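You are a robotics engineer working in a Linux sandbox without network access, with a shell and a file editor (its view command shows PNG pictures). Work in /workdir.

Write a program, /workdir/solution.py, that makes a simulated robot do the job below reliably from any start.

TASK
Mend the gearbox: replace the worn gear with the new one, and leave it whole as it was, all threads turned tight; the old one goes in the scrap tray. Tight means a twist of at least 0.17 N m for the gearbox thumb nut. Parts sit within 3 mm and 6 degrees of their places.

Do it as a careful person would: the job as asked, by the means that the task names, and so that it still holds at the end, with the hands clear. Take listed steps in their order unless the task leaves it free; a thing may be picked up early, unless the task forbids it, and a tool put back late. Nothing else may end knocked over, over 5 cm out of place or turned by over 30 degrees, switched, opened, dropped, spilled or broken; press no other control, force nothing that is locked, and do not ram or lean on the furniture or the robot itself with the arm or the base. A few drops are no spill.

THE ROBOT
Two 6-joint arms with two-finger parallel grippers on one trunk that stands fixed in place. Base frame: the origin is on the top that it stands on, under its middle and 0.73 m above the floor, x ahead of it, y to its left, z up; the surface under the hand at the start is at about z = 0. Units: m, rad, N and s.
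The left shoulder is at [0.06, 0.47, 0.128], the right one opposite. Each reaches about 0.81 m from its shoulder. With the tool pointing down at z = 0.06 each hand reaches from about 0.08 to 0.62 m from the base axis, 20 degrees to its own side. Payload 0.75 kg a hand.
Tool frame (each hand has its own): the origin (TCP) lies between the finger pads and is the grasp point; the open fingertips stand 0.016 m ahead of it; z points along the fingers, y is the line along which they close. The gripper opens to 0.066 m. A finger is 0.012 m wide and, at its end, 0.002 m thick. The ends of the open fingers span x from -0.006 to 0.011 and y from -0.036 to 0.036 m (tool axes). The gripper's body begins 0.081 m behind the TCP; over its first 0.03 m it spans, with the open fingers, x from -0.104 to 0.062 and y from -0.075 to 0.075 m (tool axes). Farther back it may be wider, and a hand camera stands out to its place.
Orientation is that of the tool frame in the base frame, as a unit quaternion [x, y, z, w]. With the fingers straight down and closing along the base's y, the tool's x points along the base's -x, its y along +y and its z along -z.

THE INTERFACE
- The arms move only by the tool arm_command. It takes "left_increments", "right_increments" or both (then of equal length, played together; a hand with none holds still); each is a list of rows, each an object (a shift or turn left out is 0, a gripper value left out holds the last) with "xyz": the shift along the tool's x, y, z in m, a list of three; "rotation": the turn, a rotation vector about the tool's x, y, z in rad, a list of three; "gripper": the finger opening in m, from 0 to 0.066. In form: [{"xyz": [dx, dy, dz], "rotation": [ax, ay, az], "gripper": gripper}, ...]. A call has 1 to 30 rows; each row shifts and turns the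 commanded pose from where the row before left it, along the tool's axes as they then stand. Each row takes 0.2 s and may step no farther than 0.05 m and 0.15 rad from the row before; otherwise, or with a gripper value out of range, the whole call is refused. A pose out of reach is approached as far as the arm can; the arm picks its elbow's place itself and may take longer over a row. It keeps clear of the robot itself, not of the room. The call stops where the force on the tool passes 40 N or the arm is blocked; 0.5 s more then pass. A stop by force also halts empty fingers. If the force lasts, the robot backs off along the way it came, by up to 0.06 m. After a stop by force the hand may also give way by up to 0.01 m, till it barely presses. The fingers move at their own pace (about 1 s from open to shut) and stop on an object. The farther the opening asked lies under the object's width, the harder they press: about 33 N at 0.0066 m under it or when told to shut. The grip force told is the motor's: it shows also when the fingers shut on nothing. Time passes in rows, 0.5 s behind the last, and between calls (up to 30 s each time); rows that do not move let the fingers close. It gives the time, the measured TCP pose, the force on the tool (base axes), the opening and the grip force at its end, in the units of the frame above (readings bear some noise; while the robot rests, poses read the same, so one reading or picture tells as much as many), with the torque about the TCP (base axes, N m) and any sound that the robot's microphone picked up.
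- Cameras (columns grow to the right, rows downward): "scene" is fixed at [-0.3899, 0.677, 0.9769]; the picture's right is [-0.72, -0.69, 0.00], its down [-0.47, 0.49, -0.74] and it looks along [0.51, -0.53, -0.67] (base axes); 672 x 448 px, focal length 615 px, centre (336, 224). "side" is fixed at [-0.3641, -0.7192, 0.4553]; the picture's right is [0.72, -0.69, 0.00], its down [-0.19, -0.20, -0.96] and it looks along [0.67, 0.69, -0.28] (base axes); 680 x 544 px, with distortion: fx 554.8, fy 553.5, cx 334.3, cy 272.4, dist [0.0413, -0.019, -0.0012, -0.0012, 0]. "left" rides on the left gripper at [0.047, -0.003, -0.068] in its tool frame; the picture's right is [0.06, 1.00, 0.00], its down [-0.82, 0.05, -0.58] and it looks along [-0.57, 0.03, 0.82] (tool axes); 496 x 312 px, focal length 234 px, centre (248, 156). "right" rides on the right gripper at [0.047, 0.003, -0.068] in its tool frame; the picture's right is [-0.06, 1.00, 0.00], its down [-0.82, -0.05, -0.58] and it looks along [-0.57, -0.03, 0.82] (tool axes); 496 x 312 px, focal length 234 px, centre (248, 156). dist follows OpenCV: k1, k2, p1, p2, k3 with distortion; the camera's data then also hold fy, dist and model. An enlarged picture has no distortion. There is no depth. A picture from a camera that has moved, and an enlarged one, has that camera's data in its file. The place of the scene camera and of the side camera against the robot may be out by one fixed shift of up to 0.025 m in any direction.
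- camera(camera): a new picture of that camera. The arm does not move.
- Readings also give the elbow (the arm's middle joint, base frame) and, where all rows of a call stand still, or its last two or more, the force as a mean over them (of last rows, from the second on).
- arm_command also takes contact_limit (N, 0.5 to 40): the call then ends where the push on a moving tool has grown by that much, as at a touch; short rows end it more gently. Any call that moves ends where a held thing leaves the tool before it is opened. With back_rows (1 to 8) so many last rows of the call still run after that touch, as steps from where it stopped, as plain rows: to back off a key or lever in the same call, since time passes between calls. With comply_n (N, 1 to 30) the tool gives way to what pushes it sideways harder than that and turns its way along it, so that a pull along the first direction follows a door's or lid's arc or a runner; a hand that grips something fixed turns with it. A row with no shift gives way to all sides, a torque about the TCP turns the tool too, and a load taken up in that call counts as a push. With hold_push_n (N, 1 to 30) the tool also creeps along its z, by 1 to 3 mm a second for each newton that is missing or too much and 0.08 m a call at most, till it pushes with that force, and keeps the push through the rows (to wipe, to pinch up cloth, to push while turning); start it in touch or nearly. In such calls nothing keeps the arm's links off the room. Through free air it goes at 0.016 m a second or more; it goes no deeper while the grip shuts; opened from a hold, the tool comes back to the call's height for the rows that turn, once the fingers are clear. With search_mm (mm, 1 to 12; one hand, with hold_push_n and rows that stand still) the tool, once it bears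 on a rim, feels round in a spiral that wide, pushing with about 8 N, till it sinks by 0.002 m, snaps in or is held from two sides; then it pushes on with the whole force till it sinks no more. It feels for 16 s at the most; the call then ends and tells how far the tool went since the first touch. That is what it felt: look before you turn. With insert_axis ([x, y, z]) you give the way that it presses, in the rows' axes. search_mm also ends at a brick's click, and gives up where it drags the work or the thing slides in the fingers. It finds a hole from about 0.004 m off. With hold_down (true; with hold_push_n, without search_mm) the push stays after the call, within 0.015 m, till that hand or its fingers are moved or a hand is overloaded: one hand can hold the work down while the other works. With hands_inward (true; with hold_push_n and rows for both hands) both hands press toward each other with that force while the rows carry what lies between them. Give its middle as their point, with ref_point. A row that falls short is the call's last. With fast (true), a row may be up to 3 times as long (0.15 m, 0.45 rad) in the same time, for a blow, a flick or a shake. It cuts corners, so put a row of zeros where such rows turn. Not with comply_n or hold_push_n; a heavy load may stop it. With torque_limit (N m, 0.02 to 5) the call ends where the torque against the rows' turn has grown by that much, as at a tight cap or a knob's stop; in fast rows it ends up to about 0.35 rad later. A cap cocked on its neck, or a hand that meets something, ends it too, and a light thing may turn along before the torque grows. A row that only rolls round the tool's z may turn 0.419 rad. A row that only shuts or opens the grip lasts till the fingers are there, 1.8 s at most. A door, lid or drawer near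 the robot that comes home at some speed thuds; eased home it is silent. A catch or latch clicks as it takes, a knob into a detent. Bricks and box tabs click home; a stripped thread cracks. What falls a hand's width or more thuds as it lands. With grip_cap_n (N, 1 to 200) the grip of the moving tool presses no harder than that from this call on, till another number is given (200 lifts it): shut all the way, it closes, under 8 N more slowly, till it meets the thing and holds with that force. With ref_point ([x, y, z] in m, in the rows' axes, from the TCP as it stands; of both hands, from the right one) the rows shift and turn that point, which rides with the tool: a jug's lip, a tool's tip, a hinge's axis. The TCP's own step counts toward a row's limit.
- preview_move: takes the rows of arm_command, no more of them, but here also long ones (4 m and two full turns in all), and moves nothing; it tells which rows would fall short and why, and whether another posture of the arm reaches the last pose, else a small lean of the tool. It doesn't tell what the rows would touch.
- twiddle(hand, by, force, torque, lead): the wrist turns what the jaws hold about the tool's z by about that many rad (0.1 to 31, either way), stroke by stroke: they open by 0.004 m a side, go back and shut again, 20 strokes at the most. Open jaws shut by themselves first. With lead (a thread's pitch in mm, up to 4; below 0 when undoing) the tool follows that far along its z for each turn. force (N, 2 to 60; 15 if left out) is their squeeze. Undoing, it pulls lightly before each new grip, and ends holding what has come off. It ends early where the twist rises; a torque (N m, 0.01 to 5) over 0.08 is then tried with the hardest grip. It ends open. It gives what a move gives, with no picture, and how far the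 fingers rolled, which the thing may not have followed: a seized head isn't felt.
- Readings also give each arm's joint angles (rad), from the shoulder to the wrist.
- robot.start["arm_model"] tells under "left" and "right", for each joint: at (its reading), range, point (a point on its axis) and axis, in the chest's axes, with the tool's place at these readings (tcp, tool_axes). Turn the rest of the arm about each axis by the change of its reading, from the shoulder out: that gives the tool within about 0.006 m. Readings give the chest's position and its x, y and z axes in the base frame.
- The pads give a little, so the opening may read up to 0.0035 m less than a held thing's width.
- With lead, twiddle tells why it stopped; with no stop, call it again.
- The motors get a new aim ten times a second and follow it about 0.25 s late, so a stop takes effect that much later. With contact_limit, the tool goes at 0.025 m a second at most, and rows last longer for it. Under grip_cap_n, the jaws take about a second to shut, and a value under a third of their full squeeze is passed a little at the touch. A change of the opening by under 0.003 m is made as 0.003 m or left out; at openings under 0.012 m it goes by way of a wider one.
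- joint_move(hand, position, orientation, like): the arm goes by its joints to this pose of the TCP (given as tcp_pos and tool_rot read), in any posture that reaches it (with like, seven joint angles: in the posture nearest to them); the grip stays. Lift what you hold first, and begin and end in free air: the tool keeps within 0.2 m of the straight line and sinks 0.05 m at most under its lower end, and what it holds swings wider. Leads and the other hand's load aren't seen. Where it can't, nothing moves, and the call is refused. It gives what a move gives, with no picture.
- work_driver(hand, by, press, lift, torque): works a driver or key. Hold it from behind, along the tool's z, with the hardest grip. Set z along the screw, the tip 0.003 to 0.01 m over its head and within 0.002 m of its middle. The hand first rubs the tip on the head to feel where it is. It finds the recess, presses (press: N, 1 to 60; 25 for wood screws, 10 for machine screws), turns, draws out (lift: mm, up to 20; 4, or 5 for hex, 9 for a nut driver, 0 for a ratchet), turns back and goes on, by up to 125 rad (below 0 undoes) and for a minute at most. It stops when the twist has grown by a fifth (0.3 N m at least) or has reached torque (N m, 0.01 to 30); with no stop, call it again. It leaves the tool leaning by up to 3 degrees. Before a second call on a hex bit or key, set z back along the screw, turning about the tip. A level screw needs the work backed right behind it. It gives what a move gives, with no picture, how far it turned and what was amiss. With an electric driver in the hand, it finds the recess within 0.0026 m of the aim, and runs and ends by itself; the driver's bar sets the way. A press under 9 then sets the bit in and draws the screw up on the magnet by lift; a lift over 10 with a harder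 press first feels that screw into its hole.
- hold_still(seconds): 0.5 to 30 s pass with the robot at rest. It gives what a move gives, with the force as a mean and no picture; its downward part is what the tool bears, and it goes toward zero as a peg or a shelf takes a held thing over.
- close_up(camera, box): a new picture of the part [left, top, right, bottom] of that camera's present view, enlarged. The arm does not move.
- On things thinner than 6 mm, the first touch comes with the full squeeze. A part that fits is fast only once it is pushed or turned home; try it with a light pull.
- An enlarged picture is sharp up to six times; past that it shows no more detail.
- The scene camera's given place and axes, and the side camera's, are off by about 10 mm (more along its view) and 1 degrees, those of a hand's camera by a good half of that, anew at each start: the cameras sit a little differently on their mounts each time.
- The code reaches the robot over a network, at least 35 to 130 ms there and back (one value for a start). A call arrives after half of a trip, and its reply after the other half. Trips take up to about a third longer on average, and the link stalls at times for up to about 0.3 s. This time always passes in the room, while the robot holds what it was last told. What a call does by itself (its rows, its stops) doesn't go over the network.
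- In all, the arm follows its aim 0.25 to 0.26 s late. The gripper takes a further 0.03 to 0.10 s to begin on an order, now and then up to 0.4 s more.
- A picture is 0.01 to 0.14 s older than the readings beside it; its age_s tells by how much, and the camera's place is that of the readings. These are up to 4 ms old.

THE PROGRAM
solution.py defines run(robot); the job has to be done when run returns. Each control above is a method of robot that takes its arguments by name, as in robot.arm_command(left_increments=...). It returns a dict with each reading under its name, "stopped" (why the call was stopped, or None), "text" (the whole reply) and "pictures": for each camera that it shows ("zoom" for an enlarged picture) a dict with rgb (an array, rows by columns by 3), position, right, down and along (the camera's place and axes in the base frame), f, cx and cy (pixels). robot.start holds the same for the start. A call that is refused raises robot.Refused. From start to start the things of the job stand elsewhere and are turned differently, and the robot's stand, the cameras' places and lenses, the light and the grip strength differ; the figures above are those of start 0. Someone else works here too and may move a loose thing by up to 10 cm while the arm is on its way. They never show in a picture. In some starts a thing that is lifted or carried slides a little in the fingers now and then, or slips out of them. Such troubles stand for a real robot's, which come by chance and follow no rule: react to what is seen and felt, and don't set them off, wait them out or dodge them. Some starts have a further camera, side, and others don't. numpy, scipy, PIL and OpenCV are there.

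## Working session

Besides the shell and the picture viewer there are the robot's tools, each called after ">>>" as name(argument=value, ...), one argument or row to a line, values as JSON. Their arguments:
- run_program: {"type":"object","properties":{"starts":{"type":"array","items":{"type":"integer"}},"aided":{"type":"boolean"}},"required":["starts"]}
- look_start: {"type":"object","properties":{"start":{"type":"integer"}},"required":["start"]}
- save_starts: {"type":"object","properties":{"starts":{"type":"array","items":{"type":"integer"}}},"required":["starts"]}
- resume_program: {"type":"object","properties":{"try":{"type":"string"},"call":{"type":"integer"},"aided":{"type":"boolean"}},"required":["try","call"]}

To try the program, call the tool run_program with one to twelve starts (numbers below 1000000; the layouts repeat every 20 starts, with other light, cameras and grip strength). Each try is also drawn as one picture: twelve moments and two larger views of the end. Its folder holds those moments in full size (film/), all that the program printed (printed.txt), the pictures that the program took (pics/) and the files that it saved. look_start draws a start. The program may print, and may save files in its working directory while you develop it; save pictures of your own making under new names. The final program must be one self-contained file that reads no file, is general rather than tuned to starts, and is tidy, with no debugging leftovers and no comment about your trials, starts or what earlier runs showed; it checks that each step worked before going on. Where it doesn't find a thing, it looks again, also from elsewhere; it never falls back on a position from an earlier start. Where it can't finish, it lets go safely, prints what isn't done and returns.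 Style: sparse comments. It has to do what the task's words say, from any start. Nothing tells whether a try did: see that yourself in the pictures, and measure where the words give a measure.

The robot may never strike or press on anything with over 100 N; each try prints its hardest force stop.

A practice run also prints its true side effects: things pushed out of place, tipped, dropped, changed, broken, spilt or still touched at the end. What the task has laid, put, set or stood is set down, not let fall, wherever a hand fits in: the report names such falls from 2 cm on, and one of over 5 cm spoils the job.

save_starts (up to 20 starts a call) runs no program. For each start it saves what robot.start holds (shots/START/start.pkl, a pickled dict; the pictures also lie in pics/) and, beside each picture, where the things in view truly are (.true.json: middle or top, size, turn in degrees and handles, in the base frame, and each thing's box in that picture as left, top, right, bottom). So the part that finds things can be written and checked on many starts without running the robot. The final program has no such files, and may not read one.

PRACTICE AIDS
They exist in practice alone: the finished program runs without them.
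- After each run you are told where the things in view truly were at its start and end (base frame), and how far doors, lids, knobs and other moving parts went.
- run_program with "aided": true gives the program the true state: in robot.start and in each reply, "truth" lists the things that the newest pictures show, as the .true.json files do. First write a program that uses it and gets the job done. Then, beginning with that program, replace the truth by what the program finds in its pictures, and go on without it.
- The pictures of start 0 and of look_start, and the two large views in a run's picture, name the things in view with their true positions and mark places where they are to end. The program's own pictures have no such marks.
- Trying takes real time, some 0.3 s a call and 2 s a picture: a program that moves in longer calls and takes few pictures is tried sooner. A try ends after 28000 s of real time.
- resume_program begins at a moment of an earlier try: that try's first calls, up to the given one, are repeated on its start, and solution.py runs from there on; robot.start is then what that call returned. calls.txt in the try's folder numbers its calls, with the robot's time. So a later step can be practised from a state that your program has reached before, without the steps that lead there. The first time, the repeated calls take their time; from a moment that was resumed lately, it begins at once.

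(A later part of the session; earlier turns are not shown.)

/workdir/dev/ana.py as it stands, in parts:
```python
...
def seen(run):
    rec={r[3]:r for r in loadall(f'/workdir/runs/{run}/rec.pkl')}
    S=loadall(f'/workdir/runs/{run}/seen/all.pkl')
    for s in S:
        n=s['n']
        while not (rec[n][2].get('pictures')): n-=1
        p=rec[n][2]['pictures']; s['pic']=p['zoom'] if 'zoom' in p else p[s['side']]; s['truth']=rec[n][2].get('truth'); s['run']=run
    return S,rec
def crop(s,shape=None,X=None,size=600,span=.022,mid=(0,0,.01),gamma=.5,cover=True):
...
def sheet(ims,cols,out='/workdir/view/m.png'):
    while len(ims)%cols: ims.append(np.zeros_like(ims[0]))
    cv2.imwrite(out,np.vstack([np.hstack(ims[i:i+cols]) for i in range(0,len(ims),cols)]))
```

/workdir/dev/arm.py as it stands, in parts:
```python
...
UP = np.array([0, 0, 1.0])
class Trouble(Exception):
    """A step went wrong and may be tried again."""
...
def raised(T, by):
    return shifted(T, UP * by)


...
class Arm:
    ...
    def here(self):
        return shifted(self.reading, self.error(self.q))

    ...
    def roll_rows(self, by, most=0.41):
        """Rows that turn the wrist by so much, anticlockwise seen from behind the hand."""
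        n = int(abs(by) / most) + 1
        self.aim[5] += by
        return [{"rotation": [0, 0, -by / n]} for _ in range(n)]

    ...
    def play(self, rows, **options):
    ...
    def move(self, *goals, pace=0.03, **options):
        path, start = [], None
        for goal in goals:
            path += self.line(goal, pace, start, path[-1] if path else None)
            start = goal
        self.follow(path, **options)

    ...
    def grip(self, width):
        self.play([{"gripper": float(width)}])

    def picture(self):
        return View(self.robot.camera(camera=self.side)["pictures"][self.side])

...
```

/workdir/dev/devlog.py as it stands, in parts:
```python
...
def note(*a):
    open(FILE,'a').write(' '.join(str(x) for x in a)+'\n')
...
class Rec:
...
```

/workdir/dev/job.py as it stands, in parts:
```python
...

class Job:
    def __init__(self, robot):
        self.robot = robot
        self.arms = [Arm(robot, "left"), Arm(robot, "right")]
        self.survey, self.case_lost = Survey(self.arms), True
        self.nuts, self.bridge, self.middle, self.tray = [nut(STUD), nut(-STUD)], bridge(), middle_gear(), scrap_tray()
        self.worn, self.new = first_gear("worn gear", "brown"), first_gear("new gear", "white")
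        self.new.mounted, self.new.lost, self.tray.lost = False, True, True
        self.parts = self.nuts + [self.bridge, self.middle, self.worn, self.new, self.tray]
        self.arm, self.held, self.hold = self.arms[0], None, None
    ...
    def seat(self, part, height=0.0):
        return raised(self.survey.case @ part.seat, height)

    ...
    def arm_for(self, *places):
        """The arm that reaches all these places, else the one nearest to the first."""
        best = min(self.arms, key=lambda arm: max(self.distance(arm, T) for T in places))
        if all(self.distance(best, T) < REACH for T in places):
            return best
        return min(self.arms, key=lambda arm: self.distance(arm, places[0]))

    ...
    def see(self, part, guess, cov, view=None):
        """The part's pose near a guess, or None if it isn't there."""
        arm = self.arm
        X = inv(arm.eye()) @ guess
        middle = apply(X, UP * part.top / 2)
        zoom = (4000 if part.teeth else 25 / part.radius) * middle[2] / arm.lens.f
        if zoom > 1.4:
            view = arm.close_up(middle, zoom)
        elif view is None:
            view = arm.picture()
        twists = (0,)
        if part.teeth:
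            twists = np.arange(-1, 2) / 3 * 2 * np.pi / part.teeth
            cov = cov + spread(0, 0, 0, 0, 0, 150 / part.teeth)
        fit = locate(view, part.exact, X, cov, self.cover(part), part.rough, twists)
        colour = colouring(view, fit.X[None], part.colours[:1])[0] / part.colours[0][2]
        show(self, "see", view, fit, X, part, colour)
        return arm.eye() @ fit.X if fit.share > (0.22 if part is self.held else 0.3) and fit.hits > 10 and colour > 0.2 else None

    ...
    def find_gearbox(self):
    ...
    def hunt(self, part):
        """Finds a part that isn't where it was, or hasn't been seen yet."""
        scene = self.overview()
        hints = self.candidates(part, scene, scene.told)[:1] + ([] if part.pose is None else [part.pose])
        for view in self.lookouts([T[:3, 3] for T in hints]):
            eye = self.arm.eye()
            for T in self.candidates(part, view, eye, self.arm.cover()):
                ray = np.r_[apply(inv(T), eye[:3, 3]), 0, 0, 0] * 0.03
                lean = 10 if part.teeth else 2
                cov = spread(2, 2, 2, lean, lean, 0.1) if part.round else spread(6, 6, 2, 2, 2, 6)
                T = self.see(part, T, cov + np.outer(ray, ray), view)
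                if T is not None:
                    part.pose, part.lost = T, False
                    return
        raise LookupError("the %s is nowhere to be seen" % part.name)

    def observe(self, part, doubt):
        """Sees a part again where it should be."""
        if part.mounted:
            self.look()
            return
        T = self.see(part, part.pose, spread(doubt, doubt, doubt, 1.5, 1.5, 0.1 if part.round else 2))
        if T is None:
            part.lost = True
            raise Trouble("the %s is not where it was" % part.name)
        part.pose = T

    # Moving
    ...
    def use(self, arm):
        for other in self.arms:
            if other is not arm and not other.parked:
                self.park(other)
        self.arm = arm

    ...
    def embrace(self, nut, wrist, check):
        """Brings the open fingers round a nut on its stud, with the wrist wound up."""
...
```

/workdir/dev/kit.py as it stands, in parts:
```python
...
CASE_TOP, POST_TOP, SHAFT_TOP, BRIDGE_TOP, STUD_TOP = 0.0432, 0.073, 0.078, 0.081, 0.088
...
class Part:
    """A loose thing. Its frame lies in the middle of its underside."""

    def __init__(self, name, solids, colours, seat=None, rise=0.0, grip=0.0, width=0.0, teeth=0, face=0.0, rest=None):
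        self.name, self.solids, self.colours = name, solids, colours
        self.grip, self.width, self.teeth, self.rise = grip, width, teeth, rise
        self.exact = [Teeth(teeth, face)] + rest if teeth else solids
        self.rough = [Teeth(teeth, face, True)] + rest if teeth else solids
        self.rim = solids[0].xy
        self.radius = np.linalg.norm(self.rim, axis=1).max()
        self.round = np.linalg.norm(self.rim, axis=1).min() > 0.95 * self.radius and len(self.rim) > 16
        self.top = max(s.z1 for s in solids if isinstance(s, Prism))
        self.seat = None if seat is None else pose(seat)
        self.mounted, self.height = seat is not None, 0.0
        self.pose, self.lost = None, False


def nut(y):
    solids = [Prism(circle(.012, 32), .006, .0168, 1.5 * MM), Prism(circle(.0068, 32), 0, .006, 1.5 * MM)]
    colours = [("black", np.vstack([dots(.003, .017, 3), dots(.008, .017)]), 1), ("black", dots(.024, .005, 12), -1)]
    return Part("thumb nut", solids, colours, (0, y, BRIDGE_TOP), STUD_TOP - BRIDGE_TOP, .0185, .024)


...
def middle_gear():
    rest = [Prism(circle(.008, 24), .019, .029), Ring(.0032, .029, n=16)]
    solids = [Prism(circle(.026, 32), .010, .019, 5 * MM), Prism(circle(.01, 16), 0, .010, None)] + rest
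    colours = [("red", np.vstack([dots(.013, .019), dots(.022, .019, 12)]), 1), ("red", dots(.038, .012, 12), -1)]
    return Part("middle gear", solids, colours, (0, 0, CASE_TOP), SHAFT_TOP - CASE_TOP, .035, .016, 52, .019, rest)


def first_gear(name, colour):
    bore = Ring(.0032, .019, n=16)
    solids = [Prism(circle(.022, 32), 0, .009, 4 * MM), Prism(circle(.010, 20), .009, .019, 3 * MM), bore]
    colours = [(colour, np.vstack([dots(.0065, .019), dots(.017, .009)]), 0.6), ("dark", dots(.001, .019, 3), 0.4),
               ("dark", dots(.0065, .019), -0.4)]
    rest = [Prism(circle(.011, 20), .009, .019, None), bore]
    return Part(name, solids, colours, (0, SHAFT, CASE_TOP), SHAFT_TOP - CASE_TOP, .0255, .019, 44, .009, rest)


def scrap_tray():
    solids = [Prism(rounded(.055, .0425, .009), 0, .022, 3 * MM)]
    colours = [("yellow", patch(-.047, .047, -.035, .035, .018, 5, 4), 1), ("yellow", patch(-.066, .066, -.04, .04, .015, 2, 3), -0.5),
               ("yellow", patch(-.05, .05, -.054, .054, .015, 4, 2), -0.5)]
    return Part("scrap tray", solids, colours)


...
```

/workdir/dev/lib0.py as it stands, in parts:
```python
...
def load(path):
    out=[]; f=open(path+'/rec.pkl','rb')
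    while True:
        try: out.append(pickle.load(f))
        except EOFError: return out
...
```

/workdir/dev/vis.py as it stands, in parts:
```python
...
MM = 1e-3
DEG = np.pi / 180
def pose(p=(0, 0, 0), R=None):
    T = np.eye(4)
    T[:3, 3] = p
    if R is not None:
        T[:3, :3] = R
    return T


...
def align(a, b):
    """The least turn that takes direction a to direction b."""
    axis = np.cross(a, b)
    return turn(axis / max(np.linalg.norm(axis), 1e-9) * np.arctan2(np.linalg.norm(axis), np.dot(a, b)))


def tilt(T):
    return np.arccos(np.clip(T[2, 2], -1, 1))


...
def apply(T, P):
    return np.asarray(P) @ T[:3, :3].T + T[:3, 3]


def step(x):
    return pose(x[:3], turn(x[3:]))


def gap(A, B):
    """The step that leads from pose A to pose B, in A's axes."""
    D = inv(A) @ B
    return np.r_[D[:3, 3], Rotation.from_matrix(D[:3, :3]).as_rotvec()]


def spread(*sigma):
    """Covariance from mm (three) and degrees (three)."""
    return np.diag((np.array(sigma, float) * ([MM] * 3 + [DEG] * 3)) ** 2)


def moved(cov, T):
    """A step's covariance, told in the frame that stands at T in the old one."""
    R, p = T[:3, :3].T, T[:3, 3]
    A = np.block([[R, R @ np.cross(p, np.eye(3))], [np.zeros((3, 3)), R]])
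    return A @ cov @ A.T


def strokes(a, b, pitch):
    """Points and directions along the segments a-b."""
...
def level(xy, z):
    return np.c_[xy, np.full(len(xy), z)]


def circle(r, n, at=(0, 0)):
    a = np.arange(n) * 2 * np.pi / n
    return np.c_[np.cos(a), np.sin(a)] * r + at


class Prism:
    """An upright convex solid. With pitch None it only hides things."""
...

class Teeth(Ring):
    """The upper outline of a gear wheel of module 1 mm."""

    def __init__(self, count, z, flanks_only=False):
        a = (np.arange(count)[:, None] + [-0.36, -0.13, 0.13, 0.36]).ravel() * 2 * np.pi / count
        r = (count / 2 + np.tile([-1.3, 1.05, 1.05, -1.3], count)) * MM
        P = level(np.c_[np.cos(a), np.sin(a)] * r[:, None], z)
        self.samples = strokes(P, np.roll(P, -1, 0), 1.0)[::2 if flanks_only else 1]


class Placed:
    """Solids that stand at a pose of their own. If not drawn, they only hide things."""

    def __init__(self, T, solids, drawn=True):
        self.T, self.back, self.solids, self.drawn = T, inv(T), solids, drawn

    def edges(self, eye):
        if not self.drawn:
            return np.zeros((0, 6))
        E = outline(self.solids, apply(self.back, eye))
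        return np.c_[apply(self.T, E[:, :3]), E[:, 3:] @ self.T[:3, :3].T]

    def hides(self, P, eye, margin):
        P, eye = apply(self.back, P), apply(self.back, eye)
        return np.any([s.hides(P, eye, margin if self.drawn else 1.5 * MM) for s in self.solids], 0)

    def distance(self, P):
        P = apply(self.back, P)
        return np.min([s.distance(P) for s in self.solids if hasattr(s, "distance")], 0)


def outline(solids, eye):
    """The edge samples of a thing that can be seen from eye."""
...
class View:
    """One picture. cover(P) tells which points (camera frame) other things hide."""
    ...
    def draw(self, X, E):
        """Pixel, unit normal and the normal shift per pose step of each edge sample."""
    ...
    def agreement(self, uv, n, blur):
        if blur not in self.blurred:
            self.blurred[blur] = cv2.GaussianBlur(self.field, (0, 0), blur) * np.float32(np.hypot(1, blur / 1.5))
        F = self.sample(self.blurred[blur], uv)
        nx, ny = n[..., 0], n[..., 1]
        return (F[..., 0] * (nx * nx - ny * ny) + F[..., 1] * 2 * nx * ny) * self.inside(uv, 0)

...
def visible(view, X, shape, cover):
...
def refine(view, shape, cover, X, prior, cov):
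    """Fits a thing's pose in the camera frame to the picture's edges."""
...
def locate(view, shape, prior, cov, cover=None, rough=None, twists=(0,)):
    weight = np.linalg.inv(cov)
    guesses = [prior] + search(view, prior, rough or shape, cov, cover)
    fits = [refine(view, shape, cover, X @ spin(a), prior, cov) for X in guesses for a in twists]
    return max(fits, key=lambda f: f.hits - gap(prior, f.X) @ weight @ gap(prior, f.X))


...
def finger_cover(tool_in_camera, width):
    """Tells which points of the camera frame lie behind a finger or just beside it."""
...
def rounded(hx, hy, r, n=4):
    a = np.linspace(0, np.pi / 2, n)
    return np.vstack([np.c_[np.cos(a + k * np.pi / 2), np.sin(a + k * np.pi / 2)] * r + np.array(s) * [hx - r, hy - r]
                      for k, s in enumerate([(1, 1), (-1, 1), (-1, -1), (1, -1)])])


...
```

View /workdir/view/m.png

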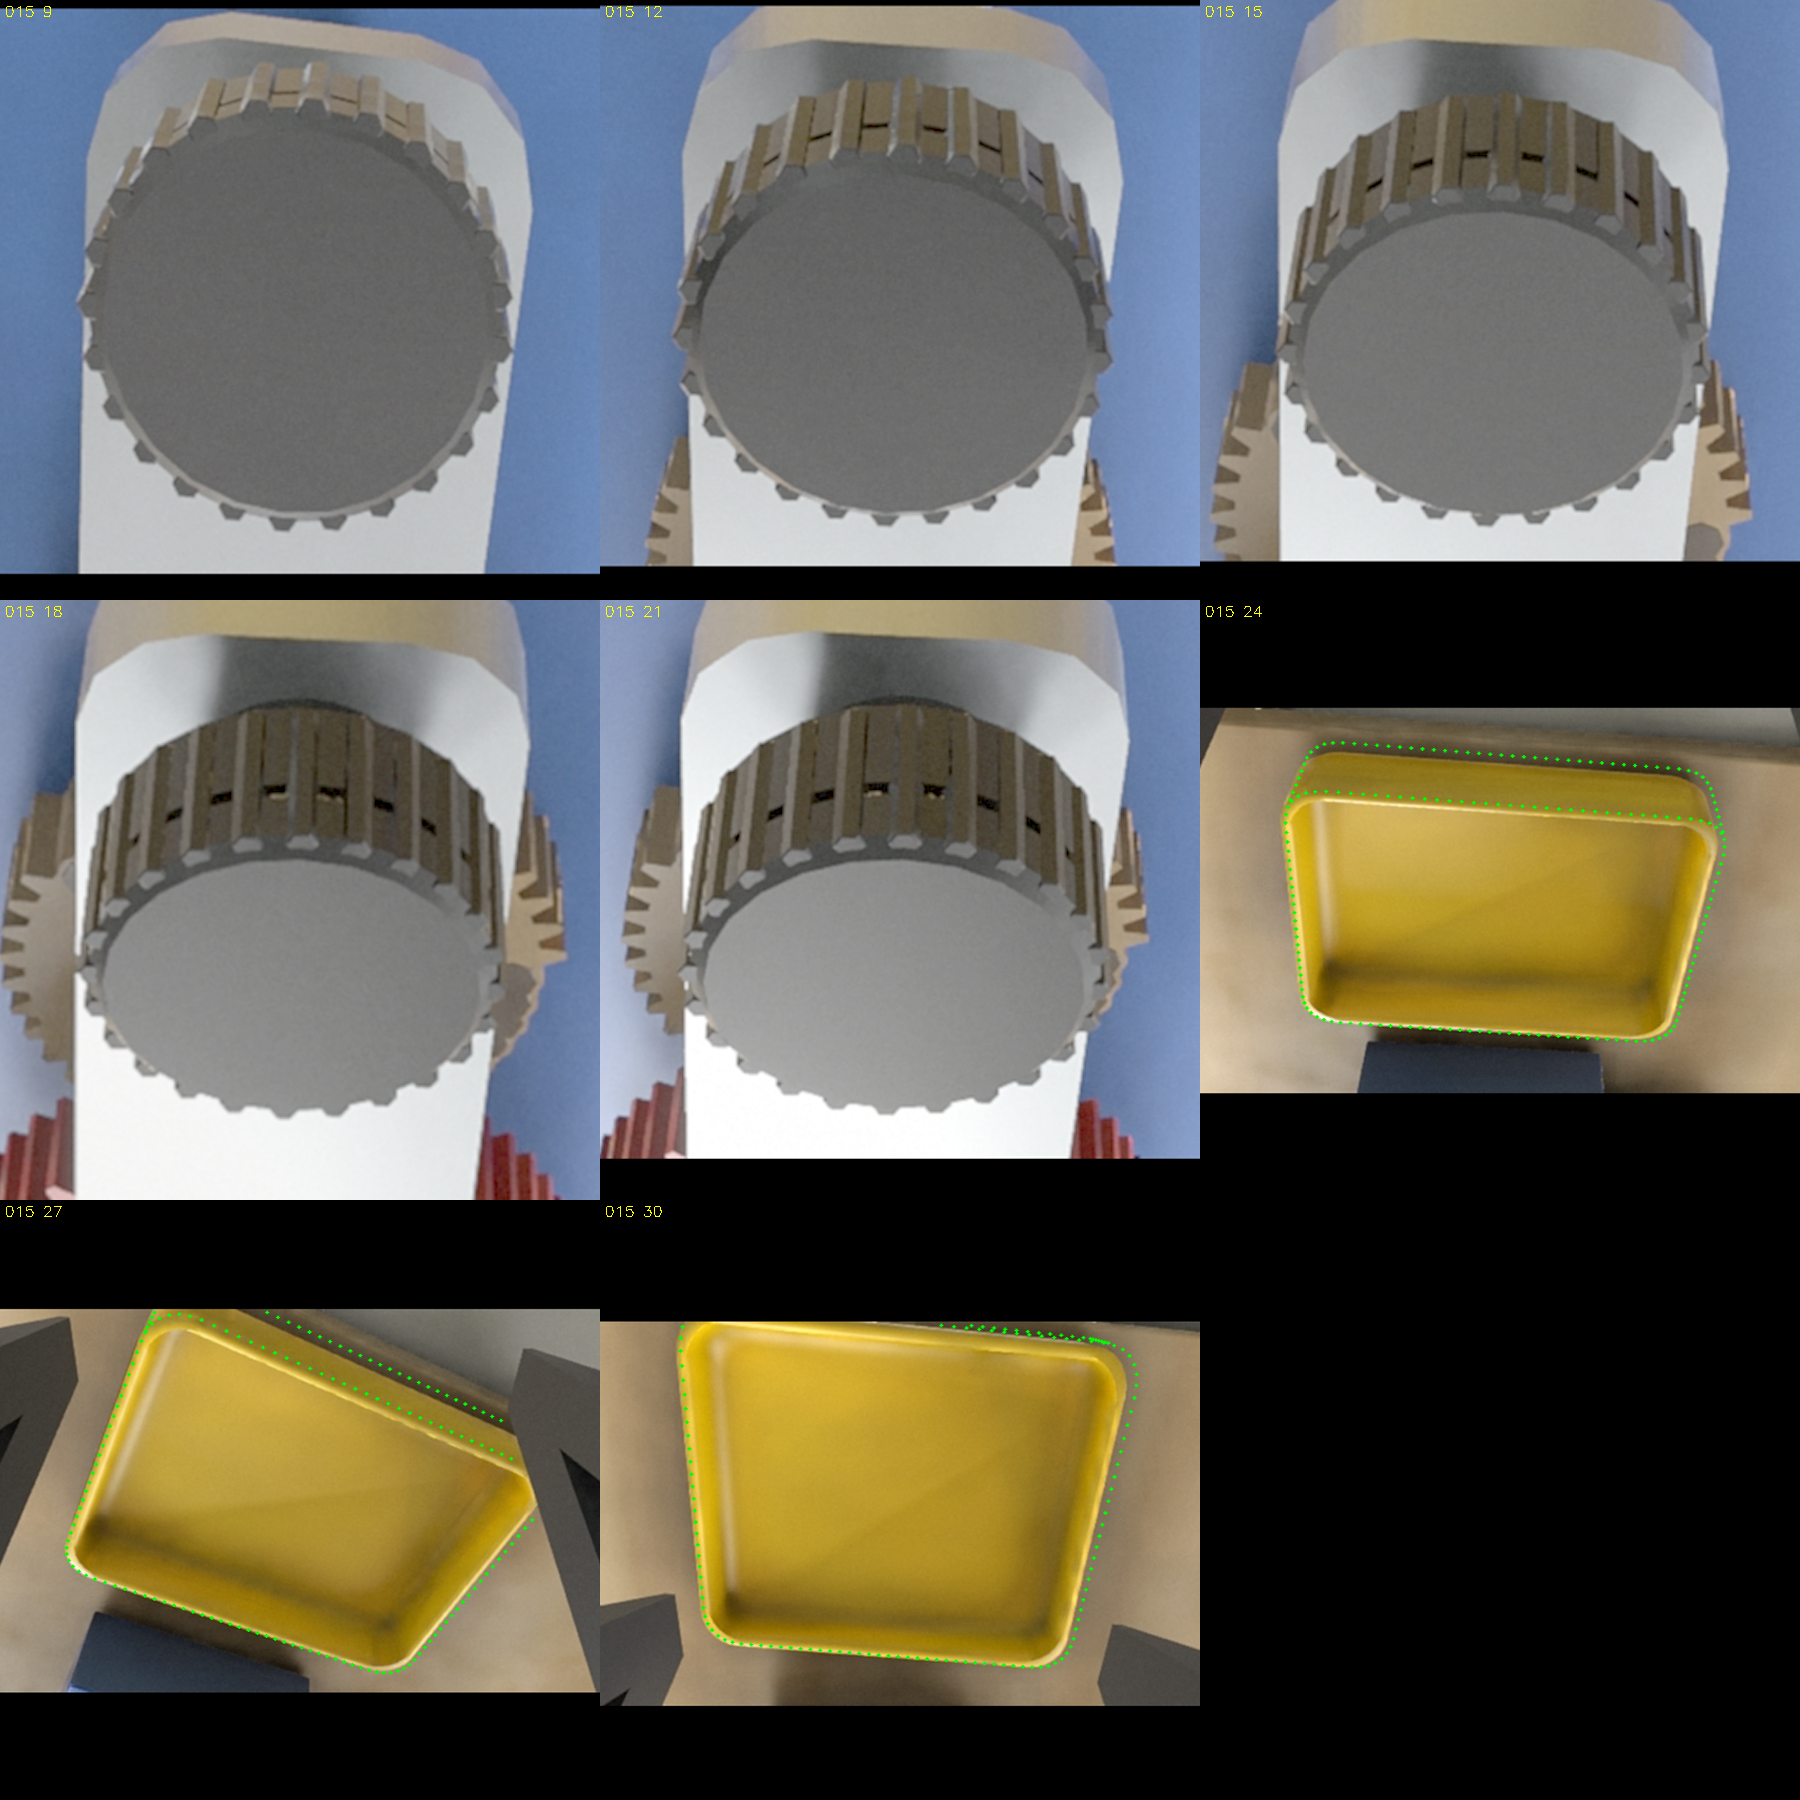

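```bash
cd /workdir; python3 - <<'E'
p='dev/vis.py'; s=open(p).read()
a=s.index("class Teeth(Ring):"); b=s.index("class Placed:")
s=s[:a]+'''class Teeth(Ring):
    """A level toothed outline. A tooth's half widths at root and tip are given as parts of the pitch."""

    def __init__(self, count, z, root, tip, widths=(0.36, 0.13), every=1):
        a = (np.arange(count)[:, None] + [-widths[0], -widths[1], widths[1], widths[0]]).ravel() * 2 * np.pi / count
        P = level(np.c_[np.cos(a), np.sin(a)] * np.tile([root, tip, tip, root], count)[:, None], z)
        self.samples = strokes(P, np.roll(P, -1, 0), 1.0)[::every]


'''+s[b:]
open(p,'w').write(s)
p='dev/kit.py'; s=open(p).read()
s=s.replace("""        self.exact = [Teeth(teeth, face)] + rest if teeth else solids
        self.rough = [Teeth(teeth, face, True)] + rest if teeth else solids""","""        self.exact, self.rough = exact or solids, rough or solids""")
s=s.replace("teeth=0, face=0.0, rest=None):","teeth=0, exact=None, rough=None):")
s=s.replace("""def nut(y):""","""def wheel(count, z, rest):
    \"\"\"The tooth count and the exact and the rough look of a gear wheel of module 1 mm.\"\"\"
    return [count] + [[Teeth(count, z, (count / 2 - 1.3) * MM, (count / 2 + 1.05) * MM, every=k)] + rest for k in (1, 2)]


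def nut(y):""")
s=s.replace(".035, .016, 52, .019, rest)",".035, .016, *wheel(52, .019, rest))").replace(".0255, .019, 44, .009, rest)",".0255, .019, *wheel(44, .009, rest))")
open(p,'w').write(s)
E
cat > dev/nutfit.py <<'E'
from ana import *
from scipy.optimize import minimize
S,rec=seen('015_start25')
N=[s for s in S if s['part']=='thumb nut']; V=[View(s['pic']) for s in N]
def model(p):
    rt,zt,rb,ro,z1,z0,w0,w1=p
    return [Prism(circle(rt*MM,48),z1*MM,zt*MM,1.5*MM,foot=False),Prism(circle((rb-.1)*MM,24),z0*MM,z1*MM,None),Teeth(24,z1*MM,rb*MM,ro*MM,(w0,w1)),Teeth(24,z0*MM,rb*MM,ro*MM,(w0,w1))]
p=np.array([11.2,17,12,12.7,16,6.5,.24,.1])
cov=spread(.5,.5,.3,.2,.2,5)
X=[]
for s,v in zip(N,V):
    f=locate(v,model(p),s['X'],cov,None,None,np.arange(-2,3)/5*2*np.pi/24); X.append(f.X); print(f.share,gap(s['X'],f.X)/([MM]*3+[DEG]*3))
def score(p,b):
    m=model(p); t=0
    for v,x in zip(V,X):
        E=visible(v,x,m,None); uv,n,_=v.draw(x,E); t+=v.agreement(uv,n,b).mean()
    return -t/len(V)
for b in(2,2,1,1,.7,.7):
    sc=np.array([.2,.2,.2,.2,.2,.3,.04,.04])
    r=minimize(lambda x:score(p+x*sc,b),np.zeros(8),method='Nelder-Mead',options=dict(initial_simplex=np.vstack([np.zeros(8),np.eye(8)]),maxfev=300)); p=p+r.x*sc
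    F=[refine(v,model(p),None,x,s['X'],cov) for v,x,s in zip(V,X,N)]; X=[f.X for f in F]
    print(b,round(r.fun,3),p,[round(f.share,2) for f in F])
for s,x in zip(N,X): print(gap(s['X'],x)/([MM]*3+[DEG]*3))
sheet([crop(s,model(p),x,span=.018,cover=False) for s,x in zip(N,X)],3)
# tray
T=[s for s in S if s['part']=='scrap tray']; V=[View(s['pic']) for s in T]
def tray(p): return [Prism(rounded(p[0]*MM,p[1]*MM,p[2]*MM),p[4]*MM,p[3]*MM,3*MM)]
def sc2(p,b):
    t=0
    for v,s in zip(V,T):
        x=s['X']@step(np.r_[p[5]*MM,p[6]*MM,0,0,0,p[7]*DEG]); E=visible(v,x,tray(p),finger_cover(s['fingers'],s['width'])); uv,n,_=v.draw(x,E); t+=v.agreement(uv,n,b).mean()
    return -t/len(V)
p=np.array([54,41.5,9,22,1,0,0,0.])
for b in(4,2,1,1):
    r=minimize(lambda x:sc2(p+x,b),np.zeros(8),method='Nelder-Mead',options=dict(initial_simplex=np.vstack([np.zeros(8),np.eye(8)*.7]),maxfev=500)); p=p+r.x; print(r.fun,p)
E
cd dev; python3 nutfit.py
```

```text
0.36836556912042195 [-0.0407 -0.0081 -0.9475  0.1284 -0.0064  0.1561]
0.3270371421577412 [-0.3012 -0.2523 -0.6639  0.1679  0.1277  0.1478]
0.3183172997272173 [-0.1399 -0.5435 -0.6226  0.1639 -0.0181 -0.0231]
0.2933418778839739 [-0.196  -0.3965 -0.2168 -0.0887 -0.0015 -0.1089]
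0.25223356953212245 [-0.2553 -0.0793 -0.1192 -0.1989  0.182   0.4345]
2 -0.561 [11.0424 16.7514 12.2108 12.5512 16.111   6.3761  0.2667 -0.0214] [np.float64(0.47), np.float64(0.47), np.float64(0.49), np.float64(0.49), np.float64(0.45)]
2 -0.574 [11.0237 16.7218 12.1883 12.5325 16.0869  6.3389  0.2727 -0.0437] [np.float64(0.45), np.float64(0.46), np.float64(0.49), np.float64(0.49), np.float64(0.45)]
1 -0.562 [10.9758 16.6495 12.2105 12.4884 16.121   6.2699  0.2342 -0.0158] [np.float64(0.51), np.float64(0.49), np.float64(0.52), np.float64(0.53), np.float64(0.5)]
1 -0.564 [10.962  16.6226 12.2491 12.4744 16.0978  6.2751  0.2139 -0.0316] [np.float64(0.53), np.float64(0.49), np.float64(0.52), np.float64(0.54), np.float64(0.51)]
0.7 -0.559 [10.9472 16.6016 12.2494 12.4563 16.1013  6.2146  0.2025 -0.0373] [np.float64(0.53), np.float64(0.49), np.float64(0.52), np.float64(0.55), np.float64(0.51)]
0.7 -0.561 [10.9453 16.5928 12.3044 12.4324 16.0952  6.1877  0.164  -0.0625] [np.float64(0.55), np.float64(0.5), np.float64(0.51), np.float64(0.56), np.float64(0.53)]
[ 0.0035  0.3444  0.3996 -0.1677 -0.0271  0.0407]
[-0.2024  0.1273  0.2035 -0.2317 -0.074   0.0184]
[-0.1837 -0.0701  0.2138  0.0191 -0.1105  0.2424]
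[-0.2652 -0.1828  0.0909 -0.0878  0.0496 -0.124 ]
[-0.1383 -0.0039  0.0354 -0.1176  0.134  -0.1357]
-1.2386730452871682 [53.5839 41.2318 10.4567 22.2549  1.3618 -1.2346 -0.4695  0.4386]
-0.9450615701823785 [54.1563 41.3847 10.0966 22.1272  1.7513 -1.2543 -0.5205  0.5259]
-0.7904260213802606 [54.3228 41.7935  9.3954 22.2179  2.3211 -1.1885 -0.6438  0.4998]
-0.7904527713813859 [54.3232 41.7936  9.396  22.2176  2.3203 -1.1883 -0.644   0.4998]
```

View /workdir/view/m.png

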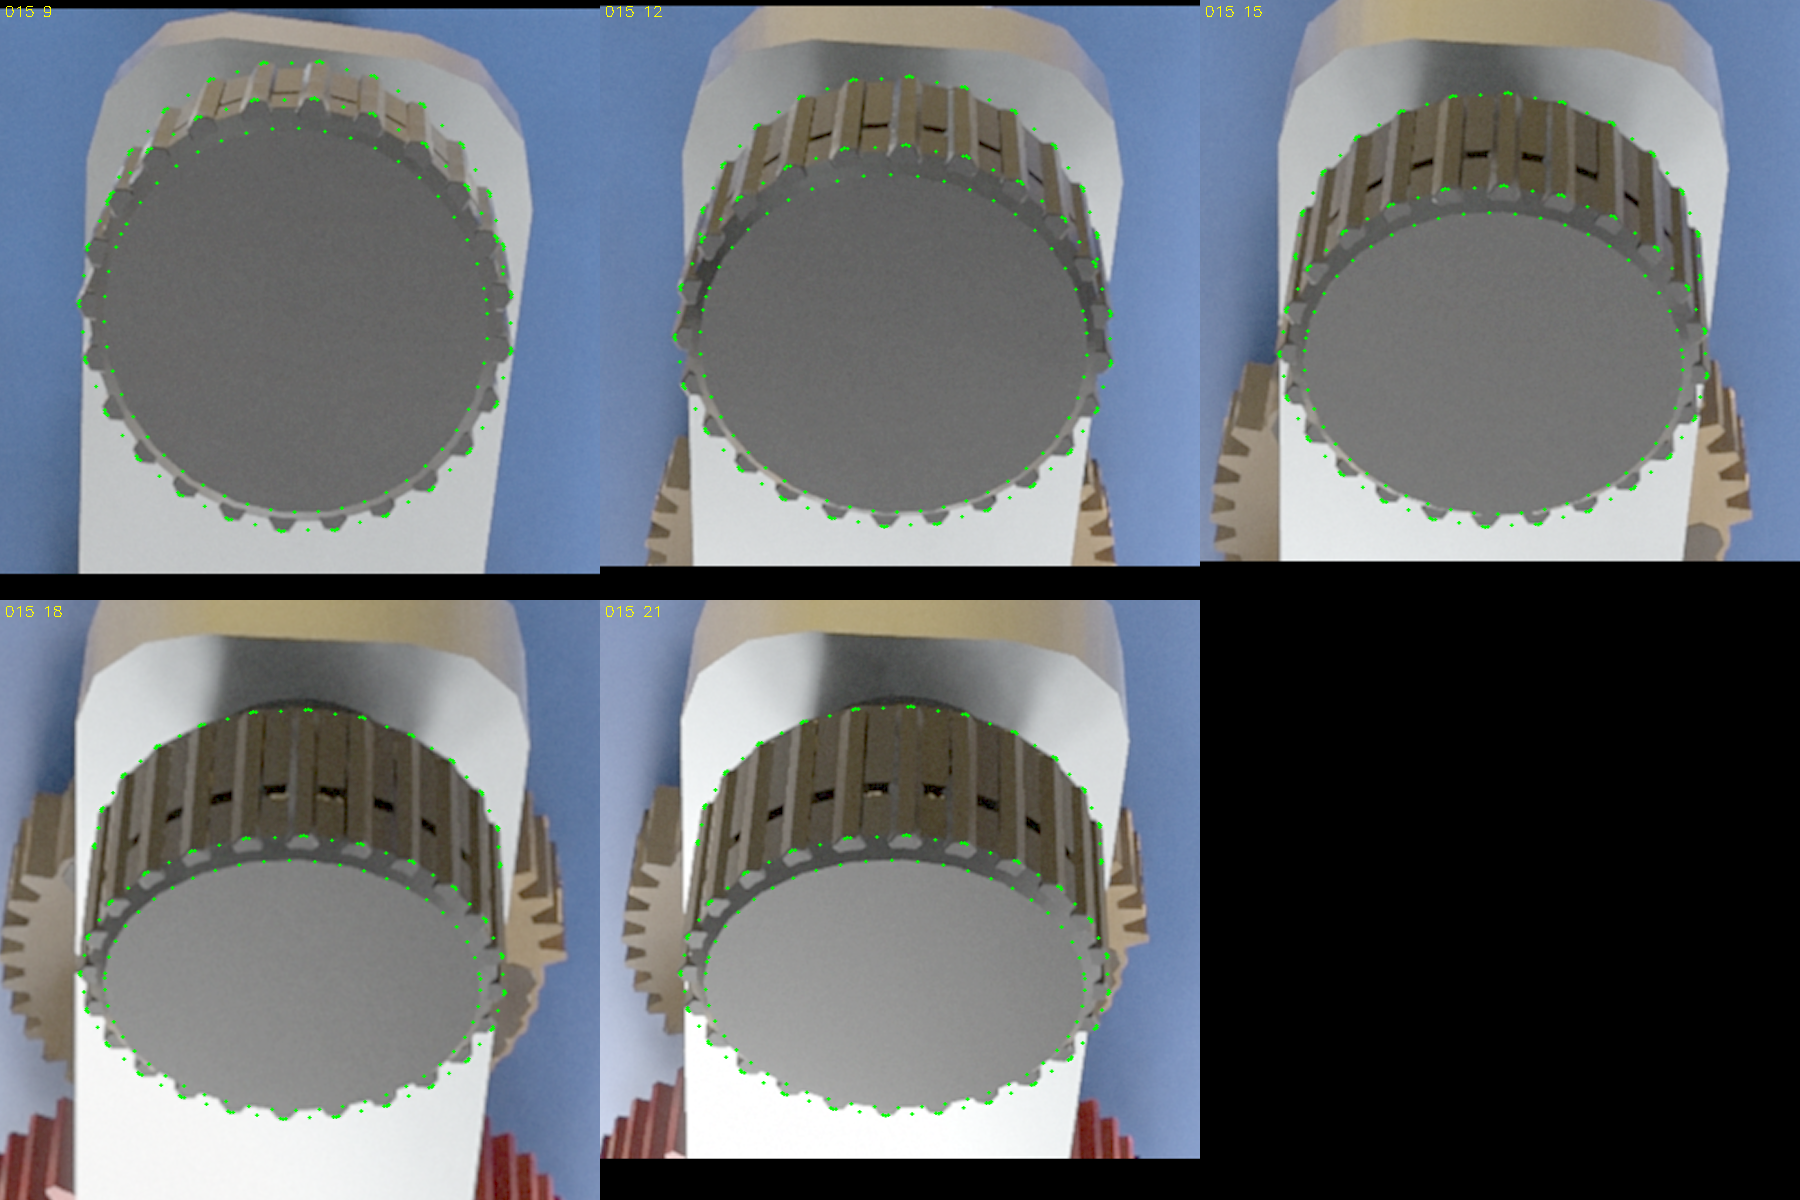

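```bash
cd /workdir/dev; sed -i 's/p=np.array(\[11.2,17,12,12.7,16,6.5,.24,.1\])/p=np.array([10.95,16.8,11.75,12.5,16.2,6.3,.23,.11])/; s/for b in(2,2,1,1,.7,.7):/for b in(1,1,.7):/; s/sc=np.array(\[.2,.2,.2,.2,.2,.3,.04,.04\])/sc=np.array([.1,.1,.1,.1,.1,.1,.02,0])/; /^# tray/,$d' nutfit.py; python3 nutfit.py
```

```text
0.4095868371671596 [-0.005   0.2841  0.0751 -0.1177 -0.0286  0.1181]
0.40045594747729335 [-0.2202  0.0124 -0.1514 -0.1235 -0.0125  0.1656]
0.3993673361597094 [-0.2042 -0.21   -0.1299 -0.0054 -0.0497  0.1281]
0.39987227327319685 [-0.2767 -0.2598 -0.1389  0.0025  0.0411  0.1346]
0.38338939601130717 [-0.1069 -0.1516 -0.2341 -0.0842 -0.0115  0.1801]
1 -0.545 [10.9483 16.7363 11.999  12.3832 16.1385  6.2417  0.2736  0.11  ] [np.float64(0.5), np.float64(0.5), np.float64(0.47), np.float64(0.49), np.float64(0.45)]
1 -0.55 [10.9393 16.6911 12.0031 12.3773 16.1003  6.2832  0.2724  0.11  ] [np.float64(0.49), np.float64(0.5), np.float64(0.48), np.float64(0.49), np.float64(0.45)]
0.7 -0.547 [10.9195 16.6565 11.9579 12.3669 16.0623  6.2342  0.2781  0.11  ] [np.float64(0.51), np.float64(0.5), np.float64(0.47), np.float64(0.48), np.float64(0.44)]
[-0.0044  0.3372  0.2818 -0.0501  0.0071  0.1121]
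[-0.2059  0.2323  0.3026 -0.1248 -0.0472  0.058 ]
[-0.1854  0.1873  0.4924  0.0241 -0.0893 -0.0103]
[-0.2872  0.2177  0.3629  0.0297  0.0881 -0.0692]
[-0.1434  0.4331  0.334   0.0113  0.1675 -0.1595]
```

View /workdir/view/m.png

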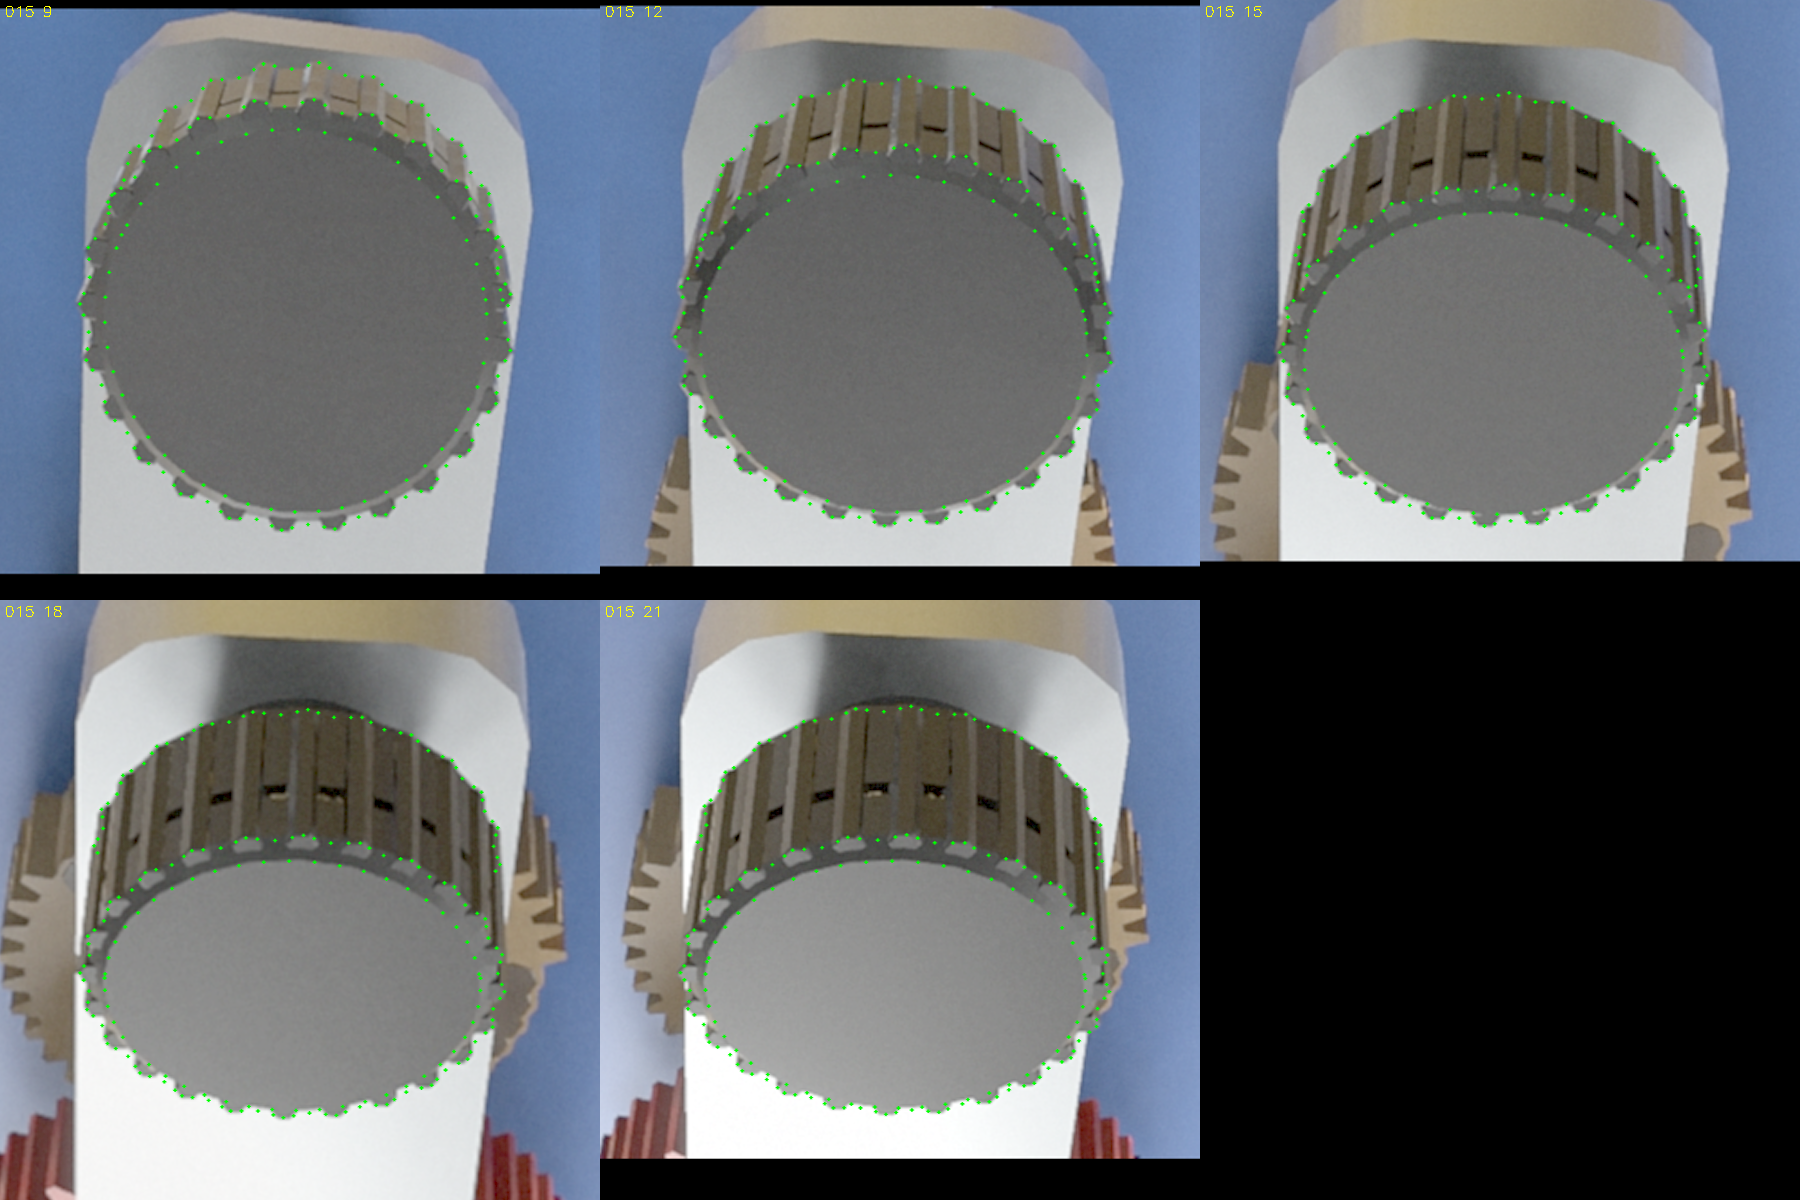

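```bash
cd /workdir/dev; cat > nuttest.py <<'E'
from ana import *
import time
S,rec=seen('014_start1')
N=[s for s in S if s['part']=='thumb nut']
class Ribs(Teeth):
    def __init__(s,*a):
        Teeth.__init__(s,*a); s.samples=s.samples[np.arange(len(s.samples))%4!=3]
top=Prism(circle(.01093,48),.0158,.017,1.5*MM,foot=False); body=Prism(circle(.0119,24),.0066,.0158,None)
A=[top,body,Teeth(24,.0164,.01196,.01238,(.27,.11)),Teeth(24,.0066,.01196,.01238,(.27,.11))]
B=[top,body,Ribs(24,.0164,.0117,.01245,(.25,.11)),Teeth(24,.0066,.01196,.01238,(.27,.11))]
U=np.array([MM]*3+[DEG]*3)
for s in N:
    if s['n'] not in(55,105,238,241,254,257,321,324,109,228,231,313,315,26,70,97,343): continue
    v=View(s['pic']); out=[]
    for m in(A,B):
        cov=spread(2,2,2,3,3,6)
        if s['held']: cov=moved(spread(1.5,.4,1.5,.7,4,.7),inv(pose((0,0,.008)))@inv(s['mount'])@s['prior'])+spread(0,0,0,0,0,6)
        f=locate(v,m,s['prior'],cov,finger_cover(s['fingers'],s['width']),None,np.arange(-1,2)/3*2*np.pi/24)
        H=inv(s['mount'])@f.X; T=s['eye']@f.X
        out.append('%.2f %s tilt %.1f'%(f.share,np.round(np.r_[apply(H,[0,0,.012])*1e3,np.degrees(H[:2,2])],1) if s['held'] else np.round((inv(s['case'])@T)[:3,3]*1e3,1),np.degrees(tilt(T))))
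    tr=[o for o in s['truth'] if 'thumb' in o['name']]; o=min(tr,key=lambda o:np.linalg.norm(np.array(o['centre'])-T[:3,3]))
    print(s['n'],s['side'][0],s['held'],' | '.join(out),'true',o.get('tilt'),o['centre'][2])
E
python3 nuttest.py
```

```text
26 l False 0.49 [ 0.2 87.8 80.7] tilt 0.8 | 0.49 [ 0.2 87.8 81. ] tilt 0.7 true 0 0.089
55 l True 0.68 [ 0.1 -0.   6.9 -0.   0.1] tilt 0.5 | 0.61 [ 0.2 -0.   6.5 -0.   0.1] tilt 0.4 true 1 0.043
70 r False 0.52 [  0.  -87.2  81.2] tilt 0.8 | 0.45 [  0.  -87.3  81.4] tilt 1.1 true 0 0.089
97 r False 0.55 [  0.2 -87.4  86.9] tilt 0.8 | 0.49 [  0.2 -87.4  87.1] tilt 0.9 true 0 0.095
105 r True 0.69 [ 1.  -0.   4.4 -0.4  0. ] tilt 0.2 | 0.72 [ 1.  -0.   4.1 -0.3  0. ] tilt 0.2 true 1 0.039
109 r False 0.60 [  49.5 -149.3   10.4] tilt 0.9 | 0.50 [  49.6 -149.4   10.8] tilt 0.9 true 0 0.018
228 l False 0.48 [108.7 123.3   8.7] tilt 0.4 | 0.30 [108.5 123.3   9.4] tilt 0.4 true 0 0.018
231 l False 0.49 [108.7 123.8   8.5] tilt 0.9 | 0.39 [108.6 123.6   8.6] tilt 0.7 true 0 0.018
238 l True 0.64 [-1.   0.   6.1  0.1 -0.3] tilt 0.8 | 0.60 [-0.9 -0.   5.7  0.1 -0.4] tilt 0.9 true 1 0.117
241 l True 0.61 [-1.   0.   6.1 -0.6 -0.5] tilt 2.0 | 0.62 [-0.9  0.   5.7 -0.6 -0.2] tilt 2.0 true 2 0.103
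254 l True 0.63 [-1.   0.   6.1  0.5 -0.9] tilt 6.9 | 0.57 [-0.9 -0.   5.7  0.4 -0.9] tilt 6.9 true 7 0.118
257 l True 0.61 [-0.9 -0.1  6.1 -0.3 -0.4] tilt 1.9 | 0.62 [-0.8 -0.1  5.7 -0.5 -0.7] tilt 2.0 true 2 0.102
313 r False 0.57 [ 132.2 -174.1    9.3] tilt 1.1 | 0.36 [ 132.1 -173.9   11. ] tilt 2.1 true 0 0.018
315 r False 0.65 [ 132.1 -174.8    9.3] tilt 0.8 | 0.63 [ 132.1 -174.8    9.5] tilt 0.8 true 0 0.018
321 r True 0.53 [0.3 0.1 6.3 3.7 0.7] tilt 5.6 | 0.55 [0.4 0.2 6.  3.8 0.7] tilt 5.7 true 7 0.114
324 r True 0.60 [0.2 0.1 6.3 4.1 0.9] tilt 6.5 | 0.58 [0.2 0.  6.1 4.2 0.8] tilt 6.6 true 7 0.104
343 r False 0.56 [ -0.2 -87.8  84.7] tilt 1.2 | 0.50 [ -0.2 -87.8  84.9] tilt 1.5 true 0 0.093
```

```bash
cd /workdir && python3 - <<'E'
p='dev/kit.py'; s=open(p).read()
s=s.replace("""    return Part("thumb nut", solids, colours, (0, y, BRIDGE_TOP), STUD_TOP - BRIDGE_TOP, .0185, .024)""",
"""    exact = [Prism(circle(.01093, 48), .0158, .017, 1.5 * MM, foot=False), Prism(circle(.0119, 24), .0066, .0158, None)]
    exact += [Teeth(24, z, .01196, .01238, (.27, .11)) for z in (.0066, .0164)]
    return Part("thumb nut", solids, colours, (0, y, BRIDGE_TOP), STUD_TOP - BRIDGE_TOP, .0185, .024, 24, exact)""")
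s=s.replace("Prism(circle(.012, 32), .006, .0168, 1.5 * MM)","Prism(circle(.012, 32), .0064, .0164, 1.5 * MM)").replace("Prism(circle(.0068, 32), 0, .006, 1.5 * MM)","Prism(circle(.0068, 32), 0, .0064, 1.5 * MM)")
s=s.replace("Prism(rounded(.055, .0425, .009), 0, .022, 3 * MM)","Prism(rounded(.0543, .0418, .0094), .002, .0222, 3 * MM)")
open(p,'w').write(s)
p='dev/job.py'; s=open(p).read()
s=s.replace("zoom = (4000 if part.teeth else 25 / part.radius) * middle[2] / arm.lens.f","zoom = (1500 + 50 * part.teeth) * middle[2] / arm.lens.f if part.teeth else 1")
s=s.replace("lean = 10 if part.teeth else 2","lean = 10 if part.round else 2")
s=s.replace("""            raise Trouble("the %s is not where it was" % part.name)
        part.pose = T
""","""            raise Trouble("the %s is not where it was" % part.name)
        part.pose = levelled(T, part.top)
""")
s=s.replace("part.pose, part.lost = T, False","part.pose, part.lost = levelled(T, part.top), False")
s=s.replace("""class Job:
""",'''def levelled(T, height):
    """A thing that seems to lean only a little lies flat."""
    if tilt(T) > 3.5 * DEG:
        return T
    return raised(pose(apply(T, UP * height), align(T[:3, 2], UP) @ T[:3, :3]), -height)


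class Job:
''')
open(p,'w').write(s)
E
cat > solution.py <<'E'
import sys
sys.path.insert(0,'/workdir/dev')
from job import *
from devlog import Rec, show
def run(robot):
    J=Job(Rec(robot)); J.find_gearbox()
    nut=J.nuts[1]; arm=J.arm_for(J.seat(nut)); J.use(arm)
    J.embrace(nut,1.0,True); arm.grip(0)
    for k in range(36):
        arm.play(arm.roll_rows(-0.05)+[{}]); r=arm.reply
        note('TIGHT',round(arm.q[5],3),'lag',round((arm.q[5]-arm.aim[5])*7.7,3),r[arm.side+'_moment'],arm.width,r[arm.side+'_finger_force'],[l for l in r['text'].split('\n') if 'sound' in l or 'hear' in l or 'crack' in l])
        if k%4==3:
            arm.picture(); note([(o['name'],o['centre'],o.get('yaw',o.get('turn'))) for o in J.robot.truth if o['name'] in('gearbox thumb nut','bearing bridge')])
        if r[arm.side+'_moment'][2]>.9: break
    arm.grip(.04); arm.move(raised(arm.here(),.05))
E
python3 -c "
import json; print(json.load(open('shots/1/pics/000_scene.true.json'))['things'][0])"
```

```text
{'name': 'output gear', 'centre': [0.225, -0.051, 0.048], 'size': [0.051, 0.051, 0.009], 'yaw': -90.0, 'tilt': 0, 'foot_top_z': [0.043, 0.052], 'box': [354, 257, 376, 285]}
```

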